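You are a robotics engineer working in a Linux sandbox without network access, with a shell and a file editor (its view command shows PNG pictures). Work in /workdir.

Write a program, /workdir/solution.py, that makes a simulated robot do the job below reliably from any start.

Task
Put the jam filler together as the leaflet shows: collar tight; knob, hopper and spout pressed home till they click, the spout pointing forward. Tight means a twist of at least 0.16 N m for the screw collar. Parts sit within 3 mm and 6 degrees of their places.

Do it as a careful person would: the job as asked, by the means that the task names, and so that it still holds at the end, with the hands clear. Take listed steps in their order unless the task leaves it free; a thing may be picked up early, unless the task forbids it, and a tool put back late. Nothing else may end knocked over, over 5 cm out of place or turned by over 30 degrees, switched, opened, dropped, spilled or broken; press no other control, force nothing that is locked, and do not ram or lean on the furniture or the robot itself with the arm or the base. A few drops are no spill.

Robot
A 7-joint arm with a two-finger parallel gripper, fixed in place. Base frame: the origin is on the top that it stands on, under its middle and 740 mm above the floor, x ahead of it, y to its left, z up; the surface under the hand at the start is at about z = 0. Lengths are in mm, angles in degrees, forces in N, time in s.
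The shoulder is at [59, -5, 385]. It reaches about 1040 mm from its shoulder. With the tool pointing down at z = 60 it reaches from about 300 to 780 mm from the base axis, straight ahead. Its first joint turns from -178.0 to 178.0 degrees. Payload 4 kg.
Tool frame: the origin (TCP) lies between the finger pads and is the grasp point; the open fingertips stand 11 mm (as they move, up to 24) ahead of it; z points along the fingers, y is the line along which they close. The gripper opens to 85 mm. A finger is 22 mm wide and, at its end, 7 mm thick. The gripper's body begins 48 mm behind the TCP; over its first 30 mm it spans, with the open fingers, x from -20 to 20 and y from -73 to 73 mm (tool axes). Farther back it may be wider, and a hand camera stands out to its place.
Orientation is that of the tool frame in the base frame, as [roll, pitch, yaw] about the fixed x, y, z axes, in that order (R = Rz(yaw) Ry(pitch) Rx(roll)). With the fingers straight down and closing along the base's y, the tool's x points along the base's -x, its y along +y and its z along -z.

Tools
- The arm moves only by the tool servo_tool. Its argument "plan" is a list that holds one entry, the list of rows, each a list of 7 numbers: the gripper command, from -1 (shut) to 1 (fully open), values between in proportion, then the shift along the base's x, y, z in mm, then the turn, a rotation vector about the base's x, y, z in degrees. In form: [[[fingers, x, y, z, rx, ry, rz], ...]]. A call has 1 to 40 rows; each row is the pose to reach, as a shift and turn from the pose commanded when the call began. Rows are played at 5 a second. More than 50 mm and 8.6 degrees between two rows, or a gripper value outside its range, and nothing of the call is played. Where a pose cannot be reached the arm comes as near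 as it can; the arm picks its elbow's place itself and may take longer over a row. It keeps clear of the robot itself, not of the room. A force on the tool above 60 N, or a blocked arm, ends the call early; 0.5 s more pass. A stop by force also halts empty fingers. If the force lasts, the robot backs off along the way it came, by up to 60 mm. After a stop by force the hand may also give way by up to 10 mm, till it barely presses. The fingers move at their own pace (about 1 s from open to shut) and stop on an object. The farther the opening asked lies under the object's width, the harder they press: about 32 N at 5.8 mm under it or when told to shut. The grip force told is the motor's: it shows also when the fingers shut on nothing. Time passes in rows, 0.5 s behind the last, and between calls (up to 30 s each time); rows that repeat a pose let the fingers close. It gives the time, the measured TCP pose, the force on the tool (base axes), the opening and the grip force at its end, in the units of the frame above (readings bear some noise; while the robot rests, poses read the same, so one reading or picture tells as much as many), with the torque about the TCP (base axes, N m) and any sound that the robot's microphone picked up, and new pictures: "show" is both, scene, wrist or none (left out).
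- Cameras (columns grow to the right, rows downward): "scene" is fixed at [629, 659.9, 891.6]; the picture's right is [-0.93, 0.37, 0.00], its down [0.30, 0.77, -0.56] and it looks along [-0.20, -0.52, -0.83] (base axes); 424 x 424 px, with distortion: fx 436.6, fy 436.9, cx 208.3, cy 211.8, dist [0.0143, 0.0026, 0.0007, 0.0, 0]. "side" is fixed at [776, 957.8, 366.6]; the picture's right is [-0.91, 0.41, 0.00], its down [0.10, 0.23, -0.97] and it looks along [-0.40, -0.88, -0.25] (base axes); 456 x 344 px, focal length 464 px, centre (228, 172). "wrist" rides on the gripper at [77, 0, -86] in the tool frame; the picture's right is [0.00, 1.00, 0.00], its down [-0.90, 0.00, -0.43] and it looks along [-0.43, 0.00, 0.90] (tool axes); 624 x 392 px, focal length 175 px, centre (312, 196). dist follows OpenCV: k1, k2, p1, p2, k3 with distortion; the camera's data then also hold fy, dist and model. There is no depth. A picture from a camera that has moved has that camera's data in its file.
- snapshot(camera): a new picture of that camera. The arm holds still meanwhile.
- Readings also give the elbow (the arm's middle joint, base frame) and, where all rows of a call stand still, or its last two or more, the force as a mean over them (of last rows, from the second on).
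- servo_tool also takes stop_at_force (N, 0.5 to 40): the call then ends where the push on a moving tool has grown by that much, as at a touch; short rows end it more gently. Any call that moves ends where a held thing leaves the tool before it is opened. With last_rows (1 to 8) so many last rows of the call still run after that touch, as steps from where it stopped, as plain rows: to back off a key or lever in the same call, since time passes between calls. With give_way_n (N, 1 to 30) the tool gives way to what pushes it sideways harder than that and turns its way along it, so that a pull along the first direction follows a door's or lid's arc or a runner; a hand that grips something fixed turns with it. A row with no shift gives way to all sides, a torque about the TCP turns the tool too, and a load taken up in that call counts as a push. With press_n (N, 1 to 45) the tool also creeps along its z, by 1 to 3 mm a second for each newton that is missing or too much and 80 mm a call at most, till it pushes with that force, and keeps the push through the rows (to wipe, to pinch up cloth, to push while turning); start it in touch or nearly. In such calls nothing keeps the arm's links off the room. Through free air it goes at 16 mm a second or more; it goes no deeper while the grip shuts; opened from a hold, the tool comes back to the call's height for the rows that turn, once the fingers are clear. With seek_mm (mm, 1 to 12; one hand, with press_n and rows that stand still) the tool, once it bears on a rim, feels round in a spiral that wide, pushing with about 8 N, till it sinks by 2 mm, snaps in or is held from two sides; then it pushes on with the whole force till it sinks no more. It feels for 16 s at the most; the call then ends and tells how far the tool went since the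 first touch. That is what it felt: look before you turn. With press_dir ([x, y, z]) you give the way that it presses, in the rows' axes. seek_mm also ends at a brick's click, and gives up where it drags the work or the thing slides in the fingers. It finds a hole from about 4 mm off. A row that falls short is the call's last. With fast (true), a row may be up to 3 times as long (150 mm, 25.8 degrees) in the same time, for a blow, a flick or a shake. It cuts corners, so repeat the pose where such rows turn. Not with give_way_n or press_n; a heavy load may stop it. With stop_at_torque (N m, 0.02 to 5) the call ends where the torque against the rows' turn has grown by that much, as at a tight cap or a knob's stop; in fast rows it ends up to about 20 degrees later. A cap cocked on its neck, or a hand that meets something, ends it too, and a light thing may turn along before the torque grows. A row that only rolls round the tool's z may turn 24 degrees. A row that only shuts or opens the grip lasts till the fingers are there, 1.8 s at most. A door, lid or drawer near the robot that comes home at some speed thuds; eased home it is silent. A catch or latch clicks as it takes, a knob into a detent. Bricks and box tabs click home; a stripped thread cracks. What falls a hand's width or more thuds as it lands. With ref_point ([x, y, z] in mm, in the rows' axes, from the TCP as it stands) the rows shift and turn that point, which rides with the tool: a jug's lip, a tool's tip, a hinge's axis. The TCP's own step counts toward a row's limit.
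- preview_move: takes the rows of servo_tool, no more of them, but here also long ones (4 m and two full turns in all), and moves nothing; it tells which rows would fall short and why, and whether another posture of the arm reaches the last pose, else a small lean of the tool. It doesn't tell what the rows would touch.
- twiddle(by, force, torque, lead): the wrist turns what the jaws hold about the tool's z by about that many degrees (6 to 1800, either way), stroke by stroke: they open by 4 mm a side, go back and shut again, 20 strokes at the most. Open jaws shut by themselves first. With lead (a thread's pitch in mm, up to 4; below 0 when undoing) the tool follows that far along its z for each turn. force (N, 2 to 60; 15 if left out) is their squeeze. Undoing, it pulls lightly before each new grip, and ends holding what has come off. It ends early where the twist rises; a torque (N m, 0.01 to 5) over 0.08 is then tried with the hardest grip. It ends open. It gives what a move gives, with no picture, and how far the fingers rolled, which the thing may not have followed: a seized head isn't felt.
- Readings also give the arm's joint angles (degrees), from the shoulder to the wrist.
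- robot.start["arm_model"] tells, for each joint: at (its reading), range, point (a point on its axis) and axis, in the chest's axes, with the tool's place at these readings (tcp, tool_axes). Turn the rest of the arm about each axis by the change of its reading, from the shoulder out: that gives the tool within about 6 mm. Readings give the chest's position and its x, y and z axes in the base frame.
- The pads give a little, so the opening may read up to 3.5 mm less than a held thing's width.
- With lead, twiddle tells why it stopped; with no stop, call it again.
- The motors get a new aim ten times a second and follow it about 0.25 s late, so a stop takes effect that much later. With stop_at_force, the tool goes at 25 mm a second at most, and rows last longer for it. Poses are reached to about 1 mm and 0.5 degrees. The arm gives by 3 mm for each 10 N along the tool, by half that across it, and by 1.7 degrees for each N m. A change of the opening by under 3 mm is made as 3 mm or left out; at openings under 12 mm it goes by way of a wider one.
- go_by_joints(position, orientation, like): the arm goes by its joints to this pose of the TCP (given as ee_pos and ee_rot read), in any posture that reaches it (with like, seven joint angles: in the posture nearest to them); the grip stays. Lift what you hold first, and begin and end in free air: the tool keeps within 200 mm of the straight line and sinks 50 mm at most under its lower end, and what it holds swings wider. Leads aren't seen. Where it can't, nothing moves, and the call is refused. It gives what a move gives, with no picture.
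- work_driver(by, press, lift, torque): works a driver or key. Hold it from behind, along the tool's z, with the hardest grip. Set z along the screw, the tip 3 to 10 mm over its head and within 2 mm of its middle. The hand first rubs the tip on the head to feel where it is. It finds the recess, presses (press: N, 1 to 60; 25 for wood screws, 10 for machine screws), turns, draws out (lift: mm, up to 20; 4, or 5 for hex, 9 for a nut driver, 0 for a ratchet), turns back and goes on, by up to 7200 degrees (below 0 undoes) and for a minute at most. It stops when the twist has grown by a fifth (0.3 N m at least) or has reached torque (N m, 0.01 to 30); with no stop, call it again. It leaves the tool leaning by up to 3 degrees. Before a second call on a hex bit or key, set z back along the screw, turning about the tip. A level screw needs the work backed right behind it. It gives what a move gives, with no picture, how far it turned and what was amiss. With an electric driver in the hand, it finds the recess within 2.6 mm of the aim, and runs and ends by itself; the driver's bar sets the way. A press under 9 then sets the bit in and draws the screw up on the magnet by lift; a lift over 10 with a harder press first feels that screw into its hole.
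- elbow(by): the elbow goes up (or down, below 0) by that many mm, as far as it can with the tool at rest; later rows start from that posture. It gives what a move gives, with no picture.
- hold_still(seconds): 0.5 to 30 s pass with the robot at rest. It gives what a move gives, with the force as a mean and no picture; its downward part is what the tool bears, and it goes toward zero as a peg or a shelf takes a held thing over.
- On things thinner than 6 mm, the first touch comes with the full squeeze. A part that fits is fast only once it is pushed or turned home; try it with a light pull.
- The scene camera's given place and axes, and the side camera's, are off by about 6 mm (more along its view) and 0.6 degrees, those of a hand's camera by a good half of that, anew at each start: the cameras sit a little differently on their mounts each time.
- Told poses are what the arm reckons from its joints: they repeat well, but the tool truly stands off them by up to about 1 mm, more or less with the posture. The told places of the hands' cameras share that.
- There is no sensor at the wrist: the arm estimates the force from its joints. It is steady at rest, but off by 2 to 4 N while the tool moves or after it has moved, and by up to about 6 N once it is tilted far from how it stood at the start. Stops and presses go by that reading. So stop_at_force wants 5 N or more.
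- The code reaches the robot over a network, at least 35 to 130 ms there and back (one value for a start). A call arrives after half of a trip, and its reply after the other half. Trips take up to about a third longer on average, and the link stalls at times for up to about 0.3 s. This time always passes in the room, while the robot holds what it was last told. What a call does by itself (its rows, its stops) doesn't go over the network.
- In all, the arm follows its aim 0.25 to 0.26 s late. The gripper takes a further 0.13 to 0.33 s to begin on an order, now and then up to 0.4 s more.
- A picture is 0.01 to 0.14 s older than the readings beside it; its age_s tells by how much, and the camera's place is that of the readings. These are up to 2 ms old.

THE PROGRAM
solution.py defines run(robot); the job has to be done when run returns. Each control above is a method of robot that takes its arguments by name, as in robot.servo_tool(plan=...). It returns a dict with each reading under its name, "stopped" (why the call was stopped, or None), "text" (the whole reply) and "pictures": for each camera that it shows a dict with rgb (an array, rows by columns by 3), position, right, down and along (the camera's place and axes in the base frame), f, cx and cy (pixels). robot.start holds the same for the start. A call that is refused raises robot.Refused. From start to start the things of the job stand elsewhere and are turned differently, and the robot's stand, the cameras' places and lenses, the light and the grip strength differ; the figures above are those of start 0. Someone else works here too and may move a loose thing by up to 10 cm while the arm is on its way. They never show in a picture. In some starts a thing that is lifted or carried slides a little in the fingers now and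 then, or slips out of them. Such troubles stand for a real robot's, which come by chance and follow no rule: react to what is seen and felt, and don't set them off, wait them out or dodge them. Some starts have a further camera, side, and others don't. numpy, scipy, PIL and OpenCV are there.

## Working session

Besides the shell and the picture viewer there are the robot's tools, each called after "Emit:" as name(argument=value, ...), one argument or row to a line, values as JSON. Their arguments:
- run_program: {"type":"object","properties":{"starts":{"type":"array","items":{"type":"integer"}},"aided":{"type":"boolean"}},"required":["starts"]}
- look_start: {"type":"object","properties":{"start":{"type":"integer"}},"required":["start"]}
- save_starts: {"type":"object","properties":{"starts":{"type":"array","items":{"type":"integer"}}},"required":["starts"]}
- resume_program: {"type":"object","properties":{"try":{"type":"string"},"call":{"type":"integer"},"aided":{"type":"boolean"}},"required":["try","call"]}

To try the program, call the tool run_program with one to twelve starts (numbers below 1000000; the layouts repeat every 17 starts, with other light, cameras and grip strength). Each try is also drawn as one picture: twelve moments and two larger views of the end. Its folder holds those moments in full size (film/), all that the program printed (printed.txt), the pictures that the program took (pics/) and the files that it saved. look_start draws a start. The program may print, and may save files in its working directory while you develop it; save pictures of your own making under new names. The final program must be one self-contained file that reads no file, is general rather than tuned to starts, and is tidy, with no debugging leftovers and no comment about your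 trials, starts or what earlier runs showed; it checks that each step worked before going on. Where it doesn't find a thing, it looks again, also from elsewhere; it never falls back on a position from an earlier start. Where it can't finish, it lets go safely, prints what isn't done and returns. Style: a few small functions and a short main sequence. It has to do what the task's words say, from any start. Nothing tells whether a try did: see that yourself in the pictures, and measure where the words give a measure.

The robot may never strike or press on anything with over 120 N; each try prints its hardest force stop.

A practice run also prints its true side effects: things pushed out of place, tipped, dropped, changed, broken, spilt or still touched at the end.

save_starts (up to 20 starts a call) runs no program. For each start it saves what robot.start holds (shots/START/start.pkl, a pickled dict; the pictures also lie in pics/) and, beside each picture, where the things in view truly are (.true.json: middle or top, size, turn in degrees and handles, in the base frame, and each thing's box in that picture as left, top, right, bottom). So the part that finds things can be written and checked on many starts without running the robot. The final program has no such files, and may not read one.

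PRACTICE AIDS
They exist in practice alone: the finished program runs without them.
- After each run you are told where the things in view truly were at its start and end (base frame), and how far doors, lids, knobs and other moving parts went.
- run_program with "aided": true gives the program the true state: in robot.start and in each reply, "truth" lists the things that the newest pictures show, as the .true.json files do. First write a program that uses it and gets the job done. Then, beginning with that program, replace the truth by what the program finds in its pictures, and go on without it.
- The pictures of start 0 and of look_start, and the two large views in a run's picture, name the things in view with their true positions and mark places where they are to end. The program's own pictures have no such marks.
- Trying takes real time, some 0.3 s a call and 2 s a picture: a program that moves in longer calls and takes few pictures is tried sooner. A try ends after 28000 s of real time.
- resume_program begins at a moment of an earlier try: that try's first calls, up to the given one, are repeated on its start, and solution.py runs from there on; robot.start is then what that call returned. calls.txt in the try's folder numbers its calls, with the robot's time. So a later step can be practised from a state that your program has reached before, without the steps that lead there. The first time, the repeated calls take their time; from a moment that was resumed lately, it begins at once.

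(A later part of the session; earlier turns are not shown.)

```bash
cd /workdir; ls; wc -l src/*.py; cat build.sh
```

```text
build.sh
dev
pics
runs
shots
solution.py
src
start0
v
  284 src/a_geometry.py
  119 src/b_vision.py
  228 src/c_find.py
   80 src/d_scene.py
  175 src/e_arm.py
  114 src/f_plan.py
  636 src/g_job.py
 1636 total
# usage: sh build.sh final | sh build.sh dev [RESUME tuple] [UNTIL]
cd /workdir
if [ "$1" = final ]; then cat src/*.py | grep -v '^ *note(' > solution.py
else (cat src/*.py; cat dev/hook.py; echo "RESUME=${2:-None}"; echo "UNTIL=${3:-None}"; echo "DEV_TRIES=${4:-2}"; echo "OFFSET=${5:-0}"; echo "DROP=${6:-()}") > solution.py; fi
python -c "import ast;ast.parse(open('solution.py').read())" && wc -l solution.py
```

```bash
cd /workdir; cat src/f_plan.py
```

```text
# ---------------------------------------------------------------- choosing poses

Grasp = namedtuple("Grasp", "tool width cost")  # the tool's pose is in the part's frame
Plan = namedtuple("Plan", "cost grasp goal")

# Where a part is pinched, the best first: the height on its axis, its width there, how far the fingertips
# reach past that point, and how far beside the pads' middle it lies. The hopper's 5 mm are its wall.
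PINCHES = {
    "spring": [(30, 22.7, 7, 0), (28, 22.7, 2, 0), (18, 22.7, 6, 0)],
    "plunger": [(72, 10, 11, 0), (48, 10, 5, 0), (48, 10, 4, 6), (6, 25.6, 6, 0), (45, 10, 0, 0)],
    "collar": [(11, 48.8, 7, 0), (11, 48.8, 3, 0), (8.5, 48.8, 4, 6), (9, 48.8, 0, 0)],
    "knob": [(20, 38, 6, 0), (20, 38, 2, 0), (20, 38, 4, 6), (5, 20, 4, 6)],
    "ball": [(9, 18, 6.5, 0), (9, 18, 4, 0), (9, 18, 4, 5)],
    "hopper": [(88, 5, 10, 0), (95, 5, 3, 7), (3, 31.5, 7, 0)],
    "lid": [(29, 23.7, 12, 0), (29, 23.7, 7, 0), (29, 23.7, 2, 0)],
}
OPEN_BY, RELEASE_BY = 14, 8


def pinches(point, closing, width, depth, cost, aside=0, count=24):
    """Grasps from all round that close along one line on a point."""
    approaches = turn(np.outer(np.arange(count) * 360 / count, closing)) @ (Z if abs(closing[2]) < 0.5 else X)
    return [Grasp(pose(point, np.c_[np.cross(y, z), y, z]) @ pose((x, 0, depth - fingertip(width))), width, cost)
            for z in approaches for y in (closing, -closing) for x in {aside, -aside}]


def spout_grasps():
    """Grasps on the hexagon, ranked by how much of it the pads cover, and others that serve only to move the spout."""
    for spin, height, depth in product(np.add.outer((0, 60, 120), (-6, 0, 6, 30)).flat, (20, 22, 25), (0, 1.5, 3, 4.5, 6)):
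        closing, askew = turn(spin * Z) @ Y, abs((spin + 30) % 60 - 30)
        width = round(23 * np.cos(np.radians(askew)))
        halves = np.array([[side * out * np.cross(closing, Z) + z * Z for out in (0, 2, 4, 6) for z in range(18, 33)] for side in (-1, 1)])
        for grasp in pinches(height * Z, closing, width, depth, 0, count=48):
            x, _, z = to_local(grasp.tool, halves).T
            covered = ((abs(x) < 11) & (z < fingertip(width))).mean(0).min()
            if covered > 0.38:
                yield grasp._replace(cost=12 * (1 - covered) + askew % 30 / 15)
    for depth in (5, 3.5, 2):
        yield from pinches(np.array([0, -4, 29]), Z, 58, depth + 2, 8 - depth / 2)
        for radius in (24, 36):
            yield from pinches(np.array([0, -radius, 54]), Z, 8, depth, 9 - depth / 2)
        for spin, height in product(range(0, 180, 15), (0, 3)):
            yield from pinches(height * Z, turn(spin * Z) @ Y, 14, depth + 1, 6 - depth / 2 - height / 3)


@cache
def grasps(name):
    """The ways to hold a part."""
    if name == "spout":
        return list(spout_grasps())
    return [grasp for rank, (height, width, depth, aside) in enumerate(PINCHES[name])
            for closing in turn(np.outer(np.arange(0, 180, 15), Z)) @ Y for offset in ((-43, 43) if width == 5 else (0,))
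            for grasp in pinches(height * Z + offset * closing, closing, width, depth, 0.5 * rank, aside)]


def strain(scene, tools, width, opening, name):
    """How awkward each tool pose is for a grip of a width that opens so far; infinite where it can't be had."""
    cost, slack = np.full(len(tools), np.inf), posture(tools)[1]
    fingers = np.concatenate(finger_links(opening) + finger_links(width)[::5])
    possible = (slack > 0) & (tools[:, 2, 2] < -0.55) & ((tools[:, 2, :3] @ fingers.T).min(1) + tools[:, 2, 3] > 0.5)
    if possible.any():
        near = scene.clearance(batch(tools[possible], fingers), [name], 20).min(1) - 1
        far = scene.clearance(batch(tools[possible], HAND_BODY), [name]).min(1) - 3
        by_pole = np.maximum(bearing((tools[possible, :3, 3] - HAND * tools[possible, :3, 2] - SHOULDER).T) - 88, 0)
        cost[possible] = (15 / (slack[possible] + 3) + 4 * np.hypot(*tools[possible, :2, 2].T) + by_pole / 4
                          + 6 / np.maximum(near, 1e-6) + 30 / np.maximum(far, 1e-6))
    return np.where(cost < 60, cost, np.inf)


def picks(scene, name, frame):
    """The grasps by which a part can be taken where it lies, each with its cost, the easiest first."""
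    found = []
    for width in {grasp.width for grasp in grasps(name)}:
        some = [grasp for grasp in grasps(name) if grasp.width == width]
        costs = strain(scene, frame @ np.array([grasp.tool for grasp in some]), width, width + OPEN_BY, name)
        hand = np.concatenate(finger_links(width + OPEN_BY) + finger_links(width + 7)[::5] + [HAND_BODY])
        found += [(cost + grasp.cost, grasp) for cost, grasp in zip(costs, some)
                  if cost < np.inf and SHAPES[name].clearance(frame, to_world(frame @ grasp.tool, hand), 2).min() > 1.5]
    return sorted(found, key=lambda item: item[0])


def best_plan(scene, name, frame, goals, goal_costs, tilt=56):
    """The easiest grasp that takes a part from a frame to one of the goal frames with at most that tilt, or None."""
    plans, tried = [], set()
    for cost, grasp in picks(scene, name, frame):
        kind = tuple(grasp.tool[2].round(2)) if SHAPES[name].round else len(tried)
        if kind not in tried and len(tried) < 100 and (goals[:, 2, :3] @ grasp.tool[:3, 2]).min() < -np.cos(np.radians(tilt)):
            tried.add(kind)
            costs = cost + goal_costs + strain(scene, goals @ grasp.tool, grasp.width, grasp.width + RELEASE_BY, name)
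            plans.append(Plan(costs.min(), grasp, goals[costs.argmin()]))
    return min((plan for plan in plans if plan.cost < np.inf), key=lambda plan: plan.cost, default=None)


def viewpoint(scene, arm, point, slant, earlier):
    """A tool pose from which the hand camera has a clear sight of a point, at a slant and unlike the earlier views."""
    azimuth, tools, costs = bearing(point - SHOULDER), [], []
    sights = turn([[0, 0, 0], [0, -22, 0], [45, -12, 0], [-45, -12, 0]]) @ Z
    for distance, lean, tilt, twist, aside in product((200, 250, 320), (-20, 0, 18, 36), (0, 18), range(-120, 121, 30), sights):
        axes = turn(turn(azimuth * Z) @ Y * -lean) @ hand_axes(azimuth + twist, tilt)
        sight = axes @ aside
        tools.append(pose(point - distance * sight - axes @ CAMERA, axes))
        apart = min([angle_between(sight, point - view.eye) for view in earlier] + [45])
        costs.append(distance / 50 + (abs(angle_between(sight, -Z) - slant) - apart) / 6 + abs(twist - arm.twist) / 100)
    tools = np.array(tools)
    rays = np.linspace(point, batch(tools, CAMERA[None])[:, 0], 16, axis=1)[:, 3:]
    blocked = np.maximum(25 - scene.clearance(rays).min(1), 0)
    hands = batch(tools, np.r_[np.concatenate(finger_links(arm.gap))[::4], HAND_BODY])
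    room = np.minimum(scene.clearance(hands).min(1), hands[..., 2].min(1) - 15)
    costs = costs + strain(scene, tools, arm.gap, arm.gap, None) + blocked / 6 + np.where(room < 25, np.inf, 0)
    if costs.min() == np.inf:
        raise Trouble("there is no room to look from")
    return tools[costs.argmin()]
```

```bash
cd /workdir; cat src/g_job.py
```

```text
# ---------------------------------------------------------------- looking

# The least evidence for a thing, in the order in which they are searched for.
ENOUGH = {"base": 0.15, "holder": 0.08, "hopper": 0.17, "lid": 0.22, "collar": 0.18, "knob": 0.22, "ball": 0.15, "plunger": 0.15,
          "spout": 0.05, "spring": 0.11}


def likely_middles(picture):
    """Places on the top round which the fixed camera sees most red and blue, the best first."""
    view, steps = View(picture), np.arange(-900, 901, 6)
    grid = np.stack(np.meshgrid(steps, steps, [10]), -1)[:, :, 0] + SHOULDER * X
    radius = np.linalg.norm((grid - SHOULDER)[..., :2], axis=2)
    weight = cv2.GaussianBlur(view.sample(view.paint("red") + view.paint("blue"), grid) * (radius < 900), (0, 0), 20)
    while True:
        middle = grid.reshape(-1, 3)[(weight * (radius > 250)).argmax()]
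        weight[np.linalg.norm(grid - middle, axis=2) < 250] = 0
        yield middle


def overview(arm, scene, middle, spread):
    """Pictures from high up, from a ring round a place."""
    ring = [(-1, -0.8, -110), (0, -1.2, -75), (0.9, -0.6, -35), (0.1, 0, 0), (0.9, 0.6, 35), (0, 1.2, 75), (-1, 0.8, 110)]
    views = []
    for out, aside, twist in ring[::-1] if arm.twist > 0 else ring:
        axes = hand_axes(bearing(middle - SHOULDER) + twist)
        place = middle + turn(bearing(middle - SHOULDER) * Z) @ [out * spread, aside * spread, 0] - axes @ CAMERA
        tool = from_polar(np.clip(polar(pose(place, axes), twist), [280, -180, 310, -140, 0, 0, 0], [670, 180, 310, 140, 0, 0, 0]))
        if scene.clearance(to_world(tool, arm.points())).min() > 20:
            arm.travel(tool, scene)
            views.append(arm.look())
    if len(views) < 2:
        raise Trouble("there is no room to look from")
    return views


def take_stock(scene, views, middle, names, fallen):
    """Searches the views for things and notes those that show. Less evidence does for a part, which gets a close look later."""
    for name in names:
        frame, evidence = search(name, views, scene, middle, 520 if fallen or name == "base" else 370, fallen)
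        note("survey", name, frame, evidence)
        if evidence > ENOUGH[name] * (0.45 if name in SEATS else 1):
            scene.frames[name] = frame


def map_obstacles(arm, scene, views, middle):
    """Corrects the hand camera's place by the views, and takes from them what the hand has to keep clear of."""
    pairs = feature_matches(views)
    arm.fix = arm.fix + calibrate(pairs)
    for view in views:
        view.correct(arm.fix)
    points, miss, sine = triangulate(pairs)
    scene.others = STAND + find_leaflet(points[(abs(miss) < 1) & (sine > 0.12)])
    scene.clutter = cKDTree(find_clutter(views, middle))


def survey(arm, scene, name):
    """Finds the base, the parts and what else stands about."""
    arm.grip(85)
    for middle in islice(likely_middles(arm.robot.start["pictures"]["scene"]), 4):
        views = overview(arm, scene, middle, 150)
        map_obstacles(arm, scene, views, middle)
        take_stock(scene, views, middle, [name], False)
        if name in scene.frames:
            scene.views, middle = views, heart_of(scene, name)
            scene.clutter = cKDTree(find_clutter(views, middle))
            take_stock(scene, views, middle, [other for other in ENOUGH if other != name], False)
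            close = look_at(arm, scene, to_world(scene.frames[name], [0, -70, 20]), (0, 35, 35, 35))
            map_obstacles(arm, scene, views + close, middle)
            return refit_base(arm, scene, close)
    raise Trouble("the filler's base wasn't found")


def look_at(arm, scene, point, slants):
    views = []
    for slant in slants:
        arm.travel(viewpoint(scene, arm, point, slant, views), scene)
        views.append(arm.look())
    return views


def heart_of(scene, name):
    return to_world(scene.frames[name], SHAPES[name].heart)


def look_closely(arm, scene, name):
    """Looks for a part where it was last seen, then round about. Tells whether it is about where it was."""
    place = heart_of(scene, name)
    views = look_at(arm, scene, place, (0, 40, 40) if name == "spout" else (0, 40))
    frame, evidence = search(name, views, scene, place, 60 if name == "spout" else 20, True)
    note("close", name, frame, evidence)
    if evidence < ENOUGH[name] + 0.06:
        frame, evidence = max((frame, evidence), search(name, views, scene, place, 180, True), key=itemgetter(1))
        note("wider", name, frame, evidence)
    others = [fit_anyhow(scene, name, start, views) for start in (frame, scene.frames[name])]
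    if evidence < ENOUGH[name]:
        others += [search_anyhow(name, views, scene, spot) for spot in (place, to_world(frame, SHAPES[name].heart))]
    leaning, better = max(others, key=itemgetter(1))
    unlike = angle_between(leaning[:3, 2], frame[:3, 2]) > 10 or np.linalg.norm((leaning - frame)[:3, 3]) > 6
    if better > 1.3 * evidence and (unlike or evidence < ENOUGH[name]):
        frame, evidence = leaning, better
        note("wider", name, frame, evidence, text="anyhow")
    if evidence < ENOUGH[name]:
        del scene.frames[name]
        return False
    scene.frames[name] = frame
    return np.linalg.norm(heart_of(scene, name) - place) < 25


def locate(arm, scene, name):
    """Finds a loose part from close by, looking over the whole place again where it isn't near."""
    for x, y, spread in ((0, -60, 150), (0, -120, 220), (280, -100, 150), (-280, -100, 150), (0, -300, 150), (0, -60, 80)):
        if name not in scene.frames:
            middle = to_world(scene.frames["base"], (x, y, 0))
            take_stock(scene, overview(arm, scene, middle, spread), middle, [name], True)
        if any(name in scene.frames and look_closely(arm, scene, name) for _ in range(3)):
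            return
    raise Trouble(f"the {name} wasn't found")


def covers_of(arm, scene, name):
    """What may hide a thing from the camera."""
    return scene.things([name, arm.held]) + ([(SHAPES[arm.held], arm.tool @ arm.hold)] if arm.held else [])


def refit_base(arm, scene, views):
    """Takes the base's place, and with it that of the parts on it, from new views. Returns the change."""
    shape, old, covers = SHAPES["base"], scene.frames["base"], covers_of(arm, scene, "base")
    if sum(in_sight(shape, old, view, covers) for view in views) < 0.18:
        return np.eye(4)
    frame, evidence = refit(shape, old, views, steps_of([X, Y, 0.7 * Z], [0.3 * Z]), steps_of([4 * X, 4 * Y], [2 * Z]), covers)
    note("refit", "base", frame, evidence, text=f"sight {sum(in_sight(shape, old, view, covers) for view in views):.2f}")
    if evidence < 0.2:
        frame, evidence = max((frame, evidence), search("base", views, scene, old[:3, 3], 150), key=itemgetter(1))
        note("wider", "base", frame, evidence)
    if evidence < ENOUGH["base"]:
        raise Trouble("the base isn't in sight")
    change = frame @ np.linalg.inv(old)
    for name in ["base", *scene.fitted]:
        scene.frames[name] = change @ scene.frames[name]
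    return change


def refit_rod(arm, scene, views):
    """Takes the place of the plunger, which has some play in the barrel, from new views."""
    frame, evidence = fit(SHAPES["plunger"], scene.frames["plunger"], views, steps_of([0.7 * X, 0.7 * Y]),
                          covers_of(arm, scene, "plunger"), 0.01)
    note("refit", "plunger", frame, evidence)
    if evidence > ENOUGH["plunger"]:
        scene.frames["plunger"] = frame


def refit_held(arm, view):
    """Takes from a view how the held part sits. One view tells no depth, so a slide is taken to have gone down."""
    x, y, z = arm.tool[:3, :3].T
    shape, frame = SHAPES[arm.held], arm.tool @ arm.hold
    axis, rolls = frame[:3, 2], arm.held == "spout"
    if rolls and arm.gap < 21.3:
        frame, _ = fit_on_flats(frame, view)
    else:
        frame, _ = refit(shape, frame, [view], steps_of([0.7 * x, 0.4 * y, 0.4 * z], [3 * axis if rolls else 0.5 * y]),
                         steps_of([0.5 * x, 0.4 * y, 4 * np.cross(y, np.cross(y, Z))], [6 * axis if rolls else 1.5 * y]))
    note("held", arm.held, frame, _, arm.tool @ arm.hold, text=arm.gap)
    arm.hold = np.linalg.inv(arm.tool) @ frame


def fit_on_flats(frame, view):
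    """Fits the held spout whose hexagon has rolled onto its flats, either way round."""
    closing, axis = view.tool[:3, 1], frame[:3, 2]
    out, askew = np.cross(closing, axis), bearing(closing @ frame[:3, :3]) % 60
    starts = [moved(frame @ pose(axes=turn(roll * Z)), shift * out) for roll in (askew, askew - 60) if abs(roll) < 45 for shift in (-3, 0, 3)]
    steps = steps_of([1.5 * out, 0.4 * closing, 1.5 * axis], [2 * axis, 2 * closing])
    return max((fit(SHAPES["spout"], start, [view], steps, stiffness=0.005) for start in starts), key=itemgetter(1))


# ---------------------------------------------------------------- handling

# In the base's frame, whose front faces -y: a part's x, the heights of its foot where it meets its seat,
# where it may be let go and where it ends, and the step in which it is tried round about when it bears on the rim.
Seat = namedtuple("Seat", "x mouth free end step")
SEATS = {"spring": Seat(24, 105, 91, 45, 2.5), "plunger": Seat(24, 105, 81, 81, 2), "collar": Seat(24, 152, 99, 93.5, 1.5),
         "knob": Seat(24, 165, 153, 153, 1.5), "spout": Seat(72, 60, 51, 44, 1.5), "ball": Seat(-56, 66, 62, 26, 3),
         "hopper": Seat(-56, 60, 45, 45, 1.8), "lid": Seat(-56, 145, 138, 138, 2.2)}
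ON_ROD = ("collar", "knob")
SUNK = ("spring", "ball")  # these show only from above
THREAD = 12  # how much higher the collar may rest while it is loose

# The tries in steps toward the camera, where a picture tells least, and across. Each round begins with a new look.
LATTICE = sorted(((i + j % 2 / 2, 0.87 * j) for i in range(-4, 5) for j in range(-2, 3)), key=lambda p: np.hypot(p[0] / 2.3, p[1]))
PROBES = LATTICE[:9], LATTICE[:1] + LATTICE[9:23]


def seat_frame(scene, name, height, spin=0):
    return scene.frames["base"] @ pose((SEATS[name].x, 0, height), turn(spin * Z))


def spin_of(scene, frame):
    """How far a part is turned from the base, by the way round that keeps the spout's nozzle off the barrel."""
    return wrap(bearing(frame[:3, 0]) - bearing(scene.frames["base"][:3, 0]) - 90) + 90


def seats(scene, name):
    """The frames in which a part may be let go in its seat, and their costs. The spout's nozzle has to stay off the barrel."""
    spins = np.arange(-15, 181, 15) if name == "spout" else np.arange(0, 360, 15)
    return (np.array([seat_frame(scene, name, SEATS[name].free, spin) for spin in spins]),
            (name == "spout") * ((spins != 0) * 3 + abs(spins) / 60))


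def seat_plan(scene, name, frame):
    """How to take a part from a frame to its seat when its turn has come, or None. The hopper needs an upright hand."""
    earlier = set(list(SEATS)[:list(SEATS).index(name)]) - scene.fitted
    later = scene.changed({**scene.frames, **{part: seat_frame(scene, part, SEATS[part].end) for part in earlier}})
    return best_plan(later, name, frame, *seats(scene, name), 20 if name == "hopper" else 56)


def pick(arm, scene, name, grasp):
    """Takes a part, after a last look from right above it, and lifts it clear."""
    shape, frame, heart = SHAPES[name], scene.frames[name], heart_of(scene, name)
    tool = frame @ grasp.tool
    lowest = to_world(tool, np.concatenate(finger_links(grasp.width)))[:, 2].min()
    above = (to_world(frame, shape.skin)[:, 2].max() - lowest + 18) * Z
    arm.grip(grasp.width + OPEN_BY)
    arm.travel(moved(tool, above), scene)
    view = arm.look()
    seen, evidence = fit(shape, frame, [view], freedom_of(shape, frame, True) / 2, covers_of(arm, scene, name))
    note("hover", name, seen, evidence, frame)
    if evidence < 0.1 or np.linalg.norm(np.cross(to_world(seen, shape.heart) - heart, unit(heart - view.eye))) > 4.5:
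        raise Trouble(f"the {name} isn't where it was")
    frame = moved(frame, (to_world(seen, shape.heart) - heart) / 2 * shape.round)
    tool = frame @ grasp.tool
    if arm.line(moved(tool, 8 * Z), stop_at_force=10) or arm.line(tool, 4, stop_at_force=10):
        raise Trouble(f"the fingers met something on the way to the {name}")
    arm.settle(tool)
    arm.grip(0)
    if abs(arm.gap - grasp.width) > 4:
        raise Trouble(f"the fingers closed to {arm.gap} mm on the {name}")
    hold = np.linalg.inv(arm.tool) @ frame
    arm.held, arm.hold, arm.taken_with = name, moved(hold, Y * (np.linalg.inv(grasp.tool)[1, 3] - hold[1, 3])), tool
    arm.clicked = False
    if arm.line(moved(arm.tool, 12 * Z), 4, stop_at_force=12):
        let_go(arm, scene)
        raise Trouble(f"the {name} is stuck")
    arm.line(moved(arm.tool, 20 * Z), 10)


def let_go(arm, scene):
    """Opens the fingers a little and draws them back clear of the part."""
    name, arm.held = arm.held, None
    scene.frames[name] = arm.tool @ arm.hold
    arm.grip(arm.gap + RELEASE_BY)
    fingers, shares = to_world(arm.tool, np.concatenate(finger_links(arm.gap))), np.linspace(0.1, 1, 10)[:, None, None]
    paths = fingers - shares * 40 * arm.tool[:3, 2], fingers + shares * 40 * Z
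    back, up = (min(1, *(shape.distance(to_local(frame, path)).min() for shape, frame in scene.things())) for path in paths)
    arm.line(moved(arm.tool, -40 * arm.tool[:3, 2] if back >= up else 40 * Z), 10)


def seat_tool(arm, scene, name):
    """The easiest tool pose for letting go of the part in its seat, the way that it sits in the fingers."""
    frames, costs = seats(scene, name)
    tools = frames @ np.linalg.inv(arm.hold)
    costs = (costs + np.minimum(strain(scene, tools, arm.gap, arm.gap + RELEASE_BY, name), 60) + 100 * (posture(tools)[1] < 0)
             + np.linalg.norm(rotation_vector(tools[:, :3, :3] @ arm.tool[:3, :3].T), axis=1) / 60)
    return tools[costs.argmin()]


def aim(arm, scene, name):
    """Brings the held part right over its seat. Returns the tool's pose for letting it go."""
    depth = SEATS[name].mouth - SEATS[name].free
    arm.travel(moved(seat_tool(arm, scene, name), (depth + 55) * Z), scene)
    for height in (14, 3):
        view = arm.look()
        refit_held(arm, view)
        refit_base(arm, scene, [view])
        tool = seat_tool(arm, scene, name)
        if name in ON_ROD:
            refit_rod(arm, scene, [view])
            tool = moved(tool, (to_world(scene.frames["plunger"], 84 * Z) - to_world(tool @ arm.hold, 0 * Z)) * [1, 1, 0])
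        above = moved(tool, (depth + height) * Z)
        near = np.linalg.norm((tool - arm.tool)[:2, 3]) < 10 and np.abs(tool - arm.tool)[:3, :3].max() < 0.35
        arm.line(above) if near else arm.travel(above, scene)
    return tool


def lower(arm, name, tool):
    """Lowers the held part into its seat, or lifts it again if it bears on the rim. Tells whether it went in."""
    seat = SEATS[name]
    depth, last = seat.mouth - seat.free, max(seat.end - seat.free, -4) - 1.5
    arm.settle(moved(tool, (depth + 3) * Z))
< truncated lines 290-332 >
...s[name] = left_at
        raise Trouble(f"the {name} doesn't sit in its place")


def free_spot(scene, name):
    """A bare, roomy place on the top, within easy reach and near the base."""
    steps = np.arange(-350, 351, 10)
    grid = np.stack(np.meshgrid(steps, steps, [0]), -1)[:, :, 0] + scene.frames["base"][:3, 3]
    room = np.minimum(cv2.distanceTransform(np.pad(scene.bare(grid), 1).astype(np.uint8), cv2.DIST_L2, 3)[1:-1, 1:-1] * 10 - 30,
                      scene.clearance(grid + 12 * Z, [name], 120))
    reach = np.linalg.norm((grid - SHOULDER)[..., :2], axis=2)
    return grid.reshape(-1, 3)[(room - np.maximum(abs(reach - 480) - 100, 0) / 2).argmax()]


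def lay_down(arm, scene, tool):
    """Sets the held part down on the top."""
    arm.travel(moved(tool, 30 * Z), scene)
    arm.line(moved(tool, -1 * Z), 3, stop_at_force=7)
    let_go(arm, scene)


def put_by(arm, scene):
    """Sets the held part down on a free spot, the way up that it was taken."""
    spot, heart = free_spot(scene, arm.held), to_world(arm.hold, SHAPES[arm.held].heart)
    tools = np.array([pose(spot - axes @ heart, axes) for axes in turn(np.outer(np.arange(0, 360, 15), Z)) @ arm.taken_with[:3, :3]])
    tools[:, 2, 3] += 1 - batch(tools, arm.points())[..., 2].min(1)
    costs = np.minimum(strain(scene, tools, arm.gap, arm.gap + RELEASE_BY, arm.held), 60) + 100 * (posture(tools)[1] < 0)
    lay_down(arm, scene, moved(tools[costs.argmin()], -2 * Z))


def onward_cost(scene, name, frame):
    """The cost of getting a part from a frame to its seat. An upturned one may go by way of its side."""
    plan, upturned = seat_plan(scene, name, frame), scene.frames[name][2, 2] < -0.7
    return plan.cost if plan else 60 if upturned and frame[2, 2] > -0.1 else None


def aside_plan(scene, name):
    """How to lay a part down anew so that it can be taken to its seat, or None. The spout may be let go just above the top."""
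    shape, spot, goals, costs = SHAPES[name], free_spot(scene, name), [], []
    ways = list(product(range(0, 360, 15), [0]) if shape.round else product(range(-24, 25, 12), range(0, 29, 4)))
    for frame in [moved(frame, spot) for way in rests(name, True) for frame in way[::2] if abs(frame[2, 1]) < 0.5]:
        onward = onward_cost(scene, name, frame)
        for spin, rise in ways if onward else ():
            goal = moved(frame @ pose(axes=turn(spin * Z)), rise * Z)
            if to_world(goal, shape.skin)[:, 2].min() > -1.5:
                goals.append(goal)
                costs.append(onward + rise / 2 + (not shape.round) * abs(spin) / 6)
    return best_plan(scene, name, scene.frames[name], np.array(goals), np.array(costs)) if goals else None


def set_aside(arm, scene, name, plan):
    if not plan:
        raise Trouble(f"the {name} can't be grasped where it lies")
    note("aside", name, plan.goal, plan.cost, text=f"width {plan.grasp.width} rank {plan.grasp.cost} z {to_world(plan.goal, SHAPES[name].skin)[:, 2].min():.1f}")
    pick(arm, scene, name, plan.grasp)
    lay_down(arm, scene, plan.goal @ np.linalg.inv(arm.hold))


def push_clear(arm, scene, name):
    """Pushes a part toward more room, from the side and with shut fingers."""
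    shape, frame, heart = SHAPES[name], scene.frames[name], heart_of(scene, name)
    ways, fingers = ring(Z, 24), np.concatenate(finger_links(0))
    paths = to_world(frame, shape.skin) + np.outer(np.arange(10, 51, 10), ways).reshape(-1, len(ways), 1, 3)
    gains = (np.minimum(scene.clearance(paths + 2 * Z, [name], 3).min((0, 2)), 0) + 20 * scene.bare(paths[-1]).mean(1)
             + scene.clearance(heart + 50 * ways[:, None] + np.outer((15, 100), Z), [name], 100).mean(1) / 2)
    options = list(product(range(len(ways)), (20, 30, 45, 60), (-6, 0), range(0, 360, 30), (-15, 0, 15)))
    starts = np.array([pose(heart - back * ways[i] + rise * Z, hand_axes(heading, tilt)) @ pose(-fingertip(0) * Z)
                       for i, back, rise, heading, tilt in options])
    strokes = np.array([(back + 35) * ways[i] for i, back, *_ in options])
    costs = np.array([back / 10 - gains[i] for i, back, *_ in options])
    costs[shape.clearance(frame, batch(starts, fingers).reshape(-1, 3), 4).reshape(len(starts), -1).min(1) < 4] = np.inf
    for share in np.linspace(0, 1, 6):
        tools = starts[costs < np.inf]
        tools[:, :3, 3] += share * strokes[costs < np.inf]
        costs[costs < np.inf] += strain(scene, tools, 0, 0, name) / 6
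    if costs.min() == np.inf:
        raise Trouble(f"the {name} can't be got at where it lies")
    start, stroke = starts[costs.argmin()], strokes[costs.argmin()]
    note("push", name, start, costs.min(), text=f"{stroke.round()} {options[costs.argmin()]}")
    arm.grip(0)
    arm.travel(moved(start, (shape.size + 10) * Z), scene)
    if not arm.line(start, 6, stop_at_force=8):
        arm.line(moved(start, stroke), 4, stop_at_force=8)
        scene.frames[name] = moved(frame, 45 * unit(stroke))
        arm.line(moved(arm.tool, -4 * unit(stroke)))
    arm.line(moved(arm.tool, (shape.size + 10) * Z))
    arm.grip(50)


def part_in_the_way(scene, name):
    """The loose part without which there would be most ways to grasp another, or None."""
    def ways_without(other):
        emptier = scene.changed({key: frame for key, frame in scene.frames.items() if key != other})
        return len(picks(emptier, name, scene.frames[name]))

    return max([None, *(set(SEATS) & set(scene.frames) - scene.fitted - {name})], key=ways_without)


def make_ready(arm, scene, name):
    """Finds a part and the plan to take it to its seat, laying it down anew or making room for the hand where needed."""
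    for _ in range(5):
        locate(arm, scene, name)
        direct = seat_plan(scene, name, scene.frames[name])
        detour = None if direct and direct.cost < 25 else aside_plan(scene, name)
        if direct and (not detour or direct.cost < detour.cost + 5):
            return direct
        hangs = to_world(scene.frames[name], SHAPES[name].skin)[:, 2].min() < -10
        if detour and (detour.cost < 45 or hangs or name != "spout"):
            set_aside(arm, scene, name, detour)
        elif other := part_in_the_way(scene, name):
            locate(arm, scene, other)
            set_aside(arm, scene, other, aside_plan(scene, other))
        else:
            push_clear(arm, scene, name)
    raise Trouble(f"the {name} doesn't come to lie so that it can be put in")


def back_off(arm, scene):
    """Sets down what is held and takes the open hand up."""
    if arm.held:
        arm.line(moved(arm.tool, 30 * Z))
        put_by(arm, scene)
    arm.grip(arm.gap + RELEASE_BY)
    arm.line(arm.tool @ pose(-np.clip(230 - arm.tool[2, 3], 10, 70) * Z))


def upright_hand(scene, name, point, width, opening, headings, tilts=(0,)):
    """The easiest tool pose with the fingers down and their tips at a point."""
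    axes = [hand_axes(bearing(scene.frames["base"][:3, 0]) + heading, tilt) for heading in headings for tilt in tilts]
    tools = np.array([pose(point - fingertip(width) * a[:, 2], a) for a in axes])
    costs = strain(scene, tools, width, opening, name) + abs(posture(tools)[0]) / 100
    if costs.min() == np.inf:
        raise Trouble(f"the {name} can't be reached")
    return tools[costs.argmin()]


def approach(arm, scene, tool, opening, height):
    """Comes down to a pose at the filler after a last look at the base. Returns that pose, corrected."""
    arm.grip(opening)
    arm.travel(moved(tool, height * Z), scene)
    corrected = refit_base(arm, scene, [arm.look()]) @ tool
    if np.linalg.norm((corrected - tool)[:3, 3]) > 4:
        raise Trouble("the base has moved")
    if arm.line(corrected, 6, stop_at_force=10):
        raise Trouble("the fingers met something on their way down")
    arm.settle(corrected)
    return corrected


# ---------------------------------------------------------------- the steps

def lay_out(arm, scene, name):
    """Lays a part down anew while the barrel is still bare, if it couldn't be taken to its seat the way that it lies."""
    locate(arm, scene, name)
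    if not seat_plan(scene, name, scene.frames[name]) and (plan := aside_plan(scene, name)) and plan.cost < 35:
        set_aside(arm, scene, name, plan)


def put(arm, scene, name):
    """Puts a loose part into its seat. One that slips out right above its seat may have fallen into it."""
    try:
        plan = make_ready(arm, scene, name)
        note("plan", name, plan.goal, plan.cost, text=f"tilt {angle_between((plan.goal @ plan.grasp.tool)[:3, 2], -Z):.0f} width {plan.grasp.width} rank {plan.grasp.cost}")
        pick(arm, scene, name, plan.grasp)
        insert(arm, scene, name)
        let_go(arm, scene)
    except Lost as loss:
        if np.linalg.norm((loss.frame - seat_frame(scene, name, 0))[:2, 3]) > 25:
            raise
        scene.frames[name] = seat_frame(scene, name, SEATS[name].mouth)
        back_off(arm, scene)
    check_seat(arm, scene, name)


def screw(arm, scene, name, way):
    """Turns the collar down (way 1) till the twist stops it twice running, or back up (way -1). Tells whether it stopped."""
    tool = upright_hand(scene, name, seat_frame(scene, name, SEATS[name].end + 10)[:3, 3], 49, 63, range(0, 360, 15))
    tool, stops = approach(arm, scene, tool, 63, 70), 0
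    for _ in range(8 if way > 0 else 1):
        reply = arm.note(arm.robot.twiddle(by=600 * way, force=30, torque=0.3 if way > 0 else 0.6, lead=3 * way))
        note("twiddle", name, arm.tool, arm.tool[2, 3], text=reply["text"][reply["text"].find("fingers rolled"):])
        stops = stops + 1 if "twist" in (reply["stopped"] or "") else 0
        arm.grip(63)
        if stops == 2:
            break
        arm.line(tool)
    arm.line(moved(arm.tool, 75 * Z))
    return stops == 2


def tighten(arm, scene, name):
    """Screws the collar tight. Undoes it if it binds before it is down."""
    stopped = screw(arm, scene, name, 1)
    check_seat(arm, scene, name)
    down = to_local(seat_frame(scene, name, SEATS[name].end), scene.frames[name][:3, 3])[2] < 3
    if not down:
        screw(arm, scene, name, -1)
    if not (stopped and down):
        raise Trouble("the collar isn't tight")


def turn_nozzle(arm, scene, name, spin, goal):
    """Takes the loose spout by its nozzle and turns it toward a goal. Returns the spin to which one grip reached."""
    spins = np.linspace(spin, goal, int(abs(spin - goal) / 5) + 2)
    arc = np.array([seat_frame(scene, name, SEATS[name].end, s) for s in spins])
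    options = [grasp for radius, cost in ((32, 0), (45, 0), (56, 5))
               for grasp in pinches(np.array([0, -radius, 52]), X, 8, 6, cost) if grasp.tool[2, 2] < -0.8]
    costs = np.array([strain(scene, arc @ grasp.tool, 8, 22, name) + grasp.cost for grasp in options])
    reached = (np.cumsum(costs, 1) < np.inf).sum(1)
    best = min(range(len(options)), key=lambda i: (-reached[i], costs[i, :reached[i]].sum()))
    if reached[best] < 2:
        raise Trouble("the spout's nozzle can't be reached")
    note("turn", name, arc[0], spin, text=f"{reached[best]} of {len(arc)}")
    tools = arc[:reached[best]] @ options[best].tool
    tools = approach(arm, scene, tools[0], 22, 30) @ np.linalg.inv(tools[0]) @ tools
    arm.grip(0)
    arm.follow([*tools, tools[-1]])
    arm.settle(tools[-1])
    arm.grip(22)
    arm.line(arm.tool @ pose(-30 * Z), 10)
    return spins[reached[best] - 1]


def point_forward(arm, scene, name):
    """Turns the spout till it is seen to point forward, allowing for how far it was left off the last aim."""
    bias = 0
    for tolerance in (2.5, 2.5, 3, 3.5, 4):
        spin = spin_of(scene, scene.frames[name])
        if abs(spin) < tolerance or arm.clicked:
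            return
        aimed = turn_nozzle(arm, scene, name, spin - bias, -bias)
        check_seat(arm, scene, name)
        bias = np.clip(spin_of(scene, scene.frames[name]) - aimed, -5, 5)
    raise Trouble("the spout doesn't point forward")


# The forces with which a part is pressed, and how far it is rocked in the base's x and y meanwhile.
PUSHES = [(24, 0, 0), (26, 0, 0), (30, 0, 0), (30, 0, 1.5), (30, 1.5, 0), (30, -1.5, 0), (32, 0, -1)]


def press_home(arm, scene, name):
    """Presses the knob on its top, the spout on its bend or the hopper on its floor with shut fingers till it clicks."""
    if not arm.clicked:
        spot, height = {"knob": ((0, 0, 28), 20), "spout": ((0, -5, 58), 20), "hopper": ((0, 0, 42.5), 75)}[name]
        tool = upright_hand(scene, name, to_world(seat_frame(scene, name, SEATS[name].end), spot), 0, 0,
                            range(0, 360, 180 if name == "spout" else 15), (0, -5, 5))
        tool = approach(arm, scene, moved(tool, 8 * Z), 0, height)
        arm.line(moved(tool, -12 * Z), 2, stop_at_force=7)
        sag = 3 * (name == "spout")  # the loose spout leans toward its nozzle
        for force, x, y in PUSHES:
            if not arm.clicked:
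                shift = (tool[:3, 3] + scene.frames["base"][:3, :3] @ [x, y + sag, 0] - arm.tool[:3, 3]) * [1, 1, 0]
                arm.follow([moved(arm.tool, share * shift) for share in np.linspace(0, 1, 7)], press_n=force, press_dir=[0, 0, -1])
                note("push", name, arm.tool, force, text=f"{arm.clicked} {arm.reply['ft_force']} {((arm.tool - tool)[:3, 3] @ scene.frames['base'][:3, :3]).round(1)}")
        arm.line(moved(tool, height * Z))
    check_seat(arm, scene, name)
    if not arm.clicked:
        raise Trouble(f"the {name} didn't click")


FINISHING = {"collar": [tighten], "knob": [press_home], "spout": [point_forward, press_home], "hopper": [press_home]}
TRIES = 10


def install(arm, scene, name):
    if name not in scene.fitted:
        put(arm, scene, name)
    for finish in FINISHING.get(name, []):
        finish(arm, scene, name)


def persist(step, arm, scene, name):
    """Does a step, backing off and trying again after trouble. Tells whether it worked."""
    for attempt in range(TRIES):
        try:
            if attempt:
                back_off(arm, scene)
            step(arm, scene, name)
            return True
        except (Trouble, ValueError, arm.robot.Refused) as trouble:
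            print(f"{name}: {trouble}")
            if isinstance(trouble, Lost):
                scene.frames[trouble.part] = trouble.frame
    return False


def give_up(arm, scene, steps):
    """Lets go safely and tells what is left."""
    for _ in range(3):
        with suppress(Trouble, ValueError, arm.robot.Refused):
            back_off(arm, scene)
            break
    print("Not done:", ", ".join(f"{step.__name__} {name}" for step, name in steps))


STEPS = [(survey, "base"), (lay_out, "spout")] + [(install, name) for name in SEATS]


def run(robot):
    arm, scene = Arm(robot), Scene()
    for index, (step, name) in enumerate(STEPS):
        if not persist(step, arm, scene, name):
            give_up(arm, scene, STEPS[index:])
            return
    print("The jam filler is put together.")
```

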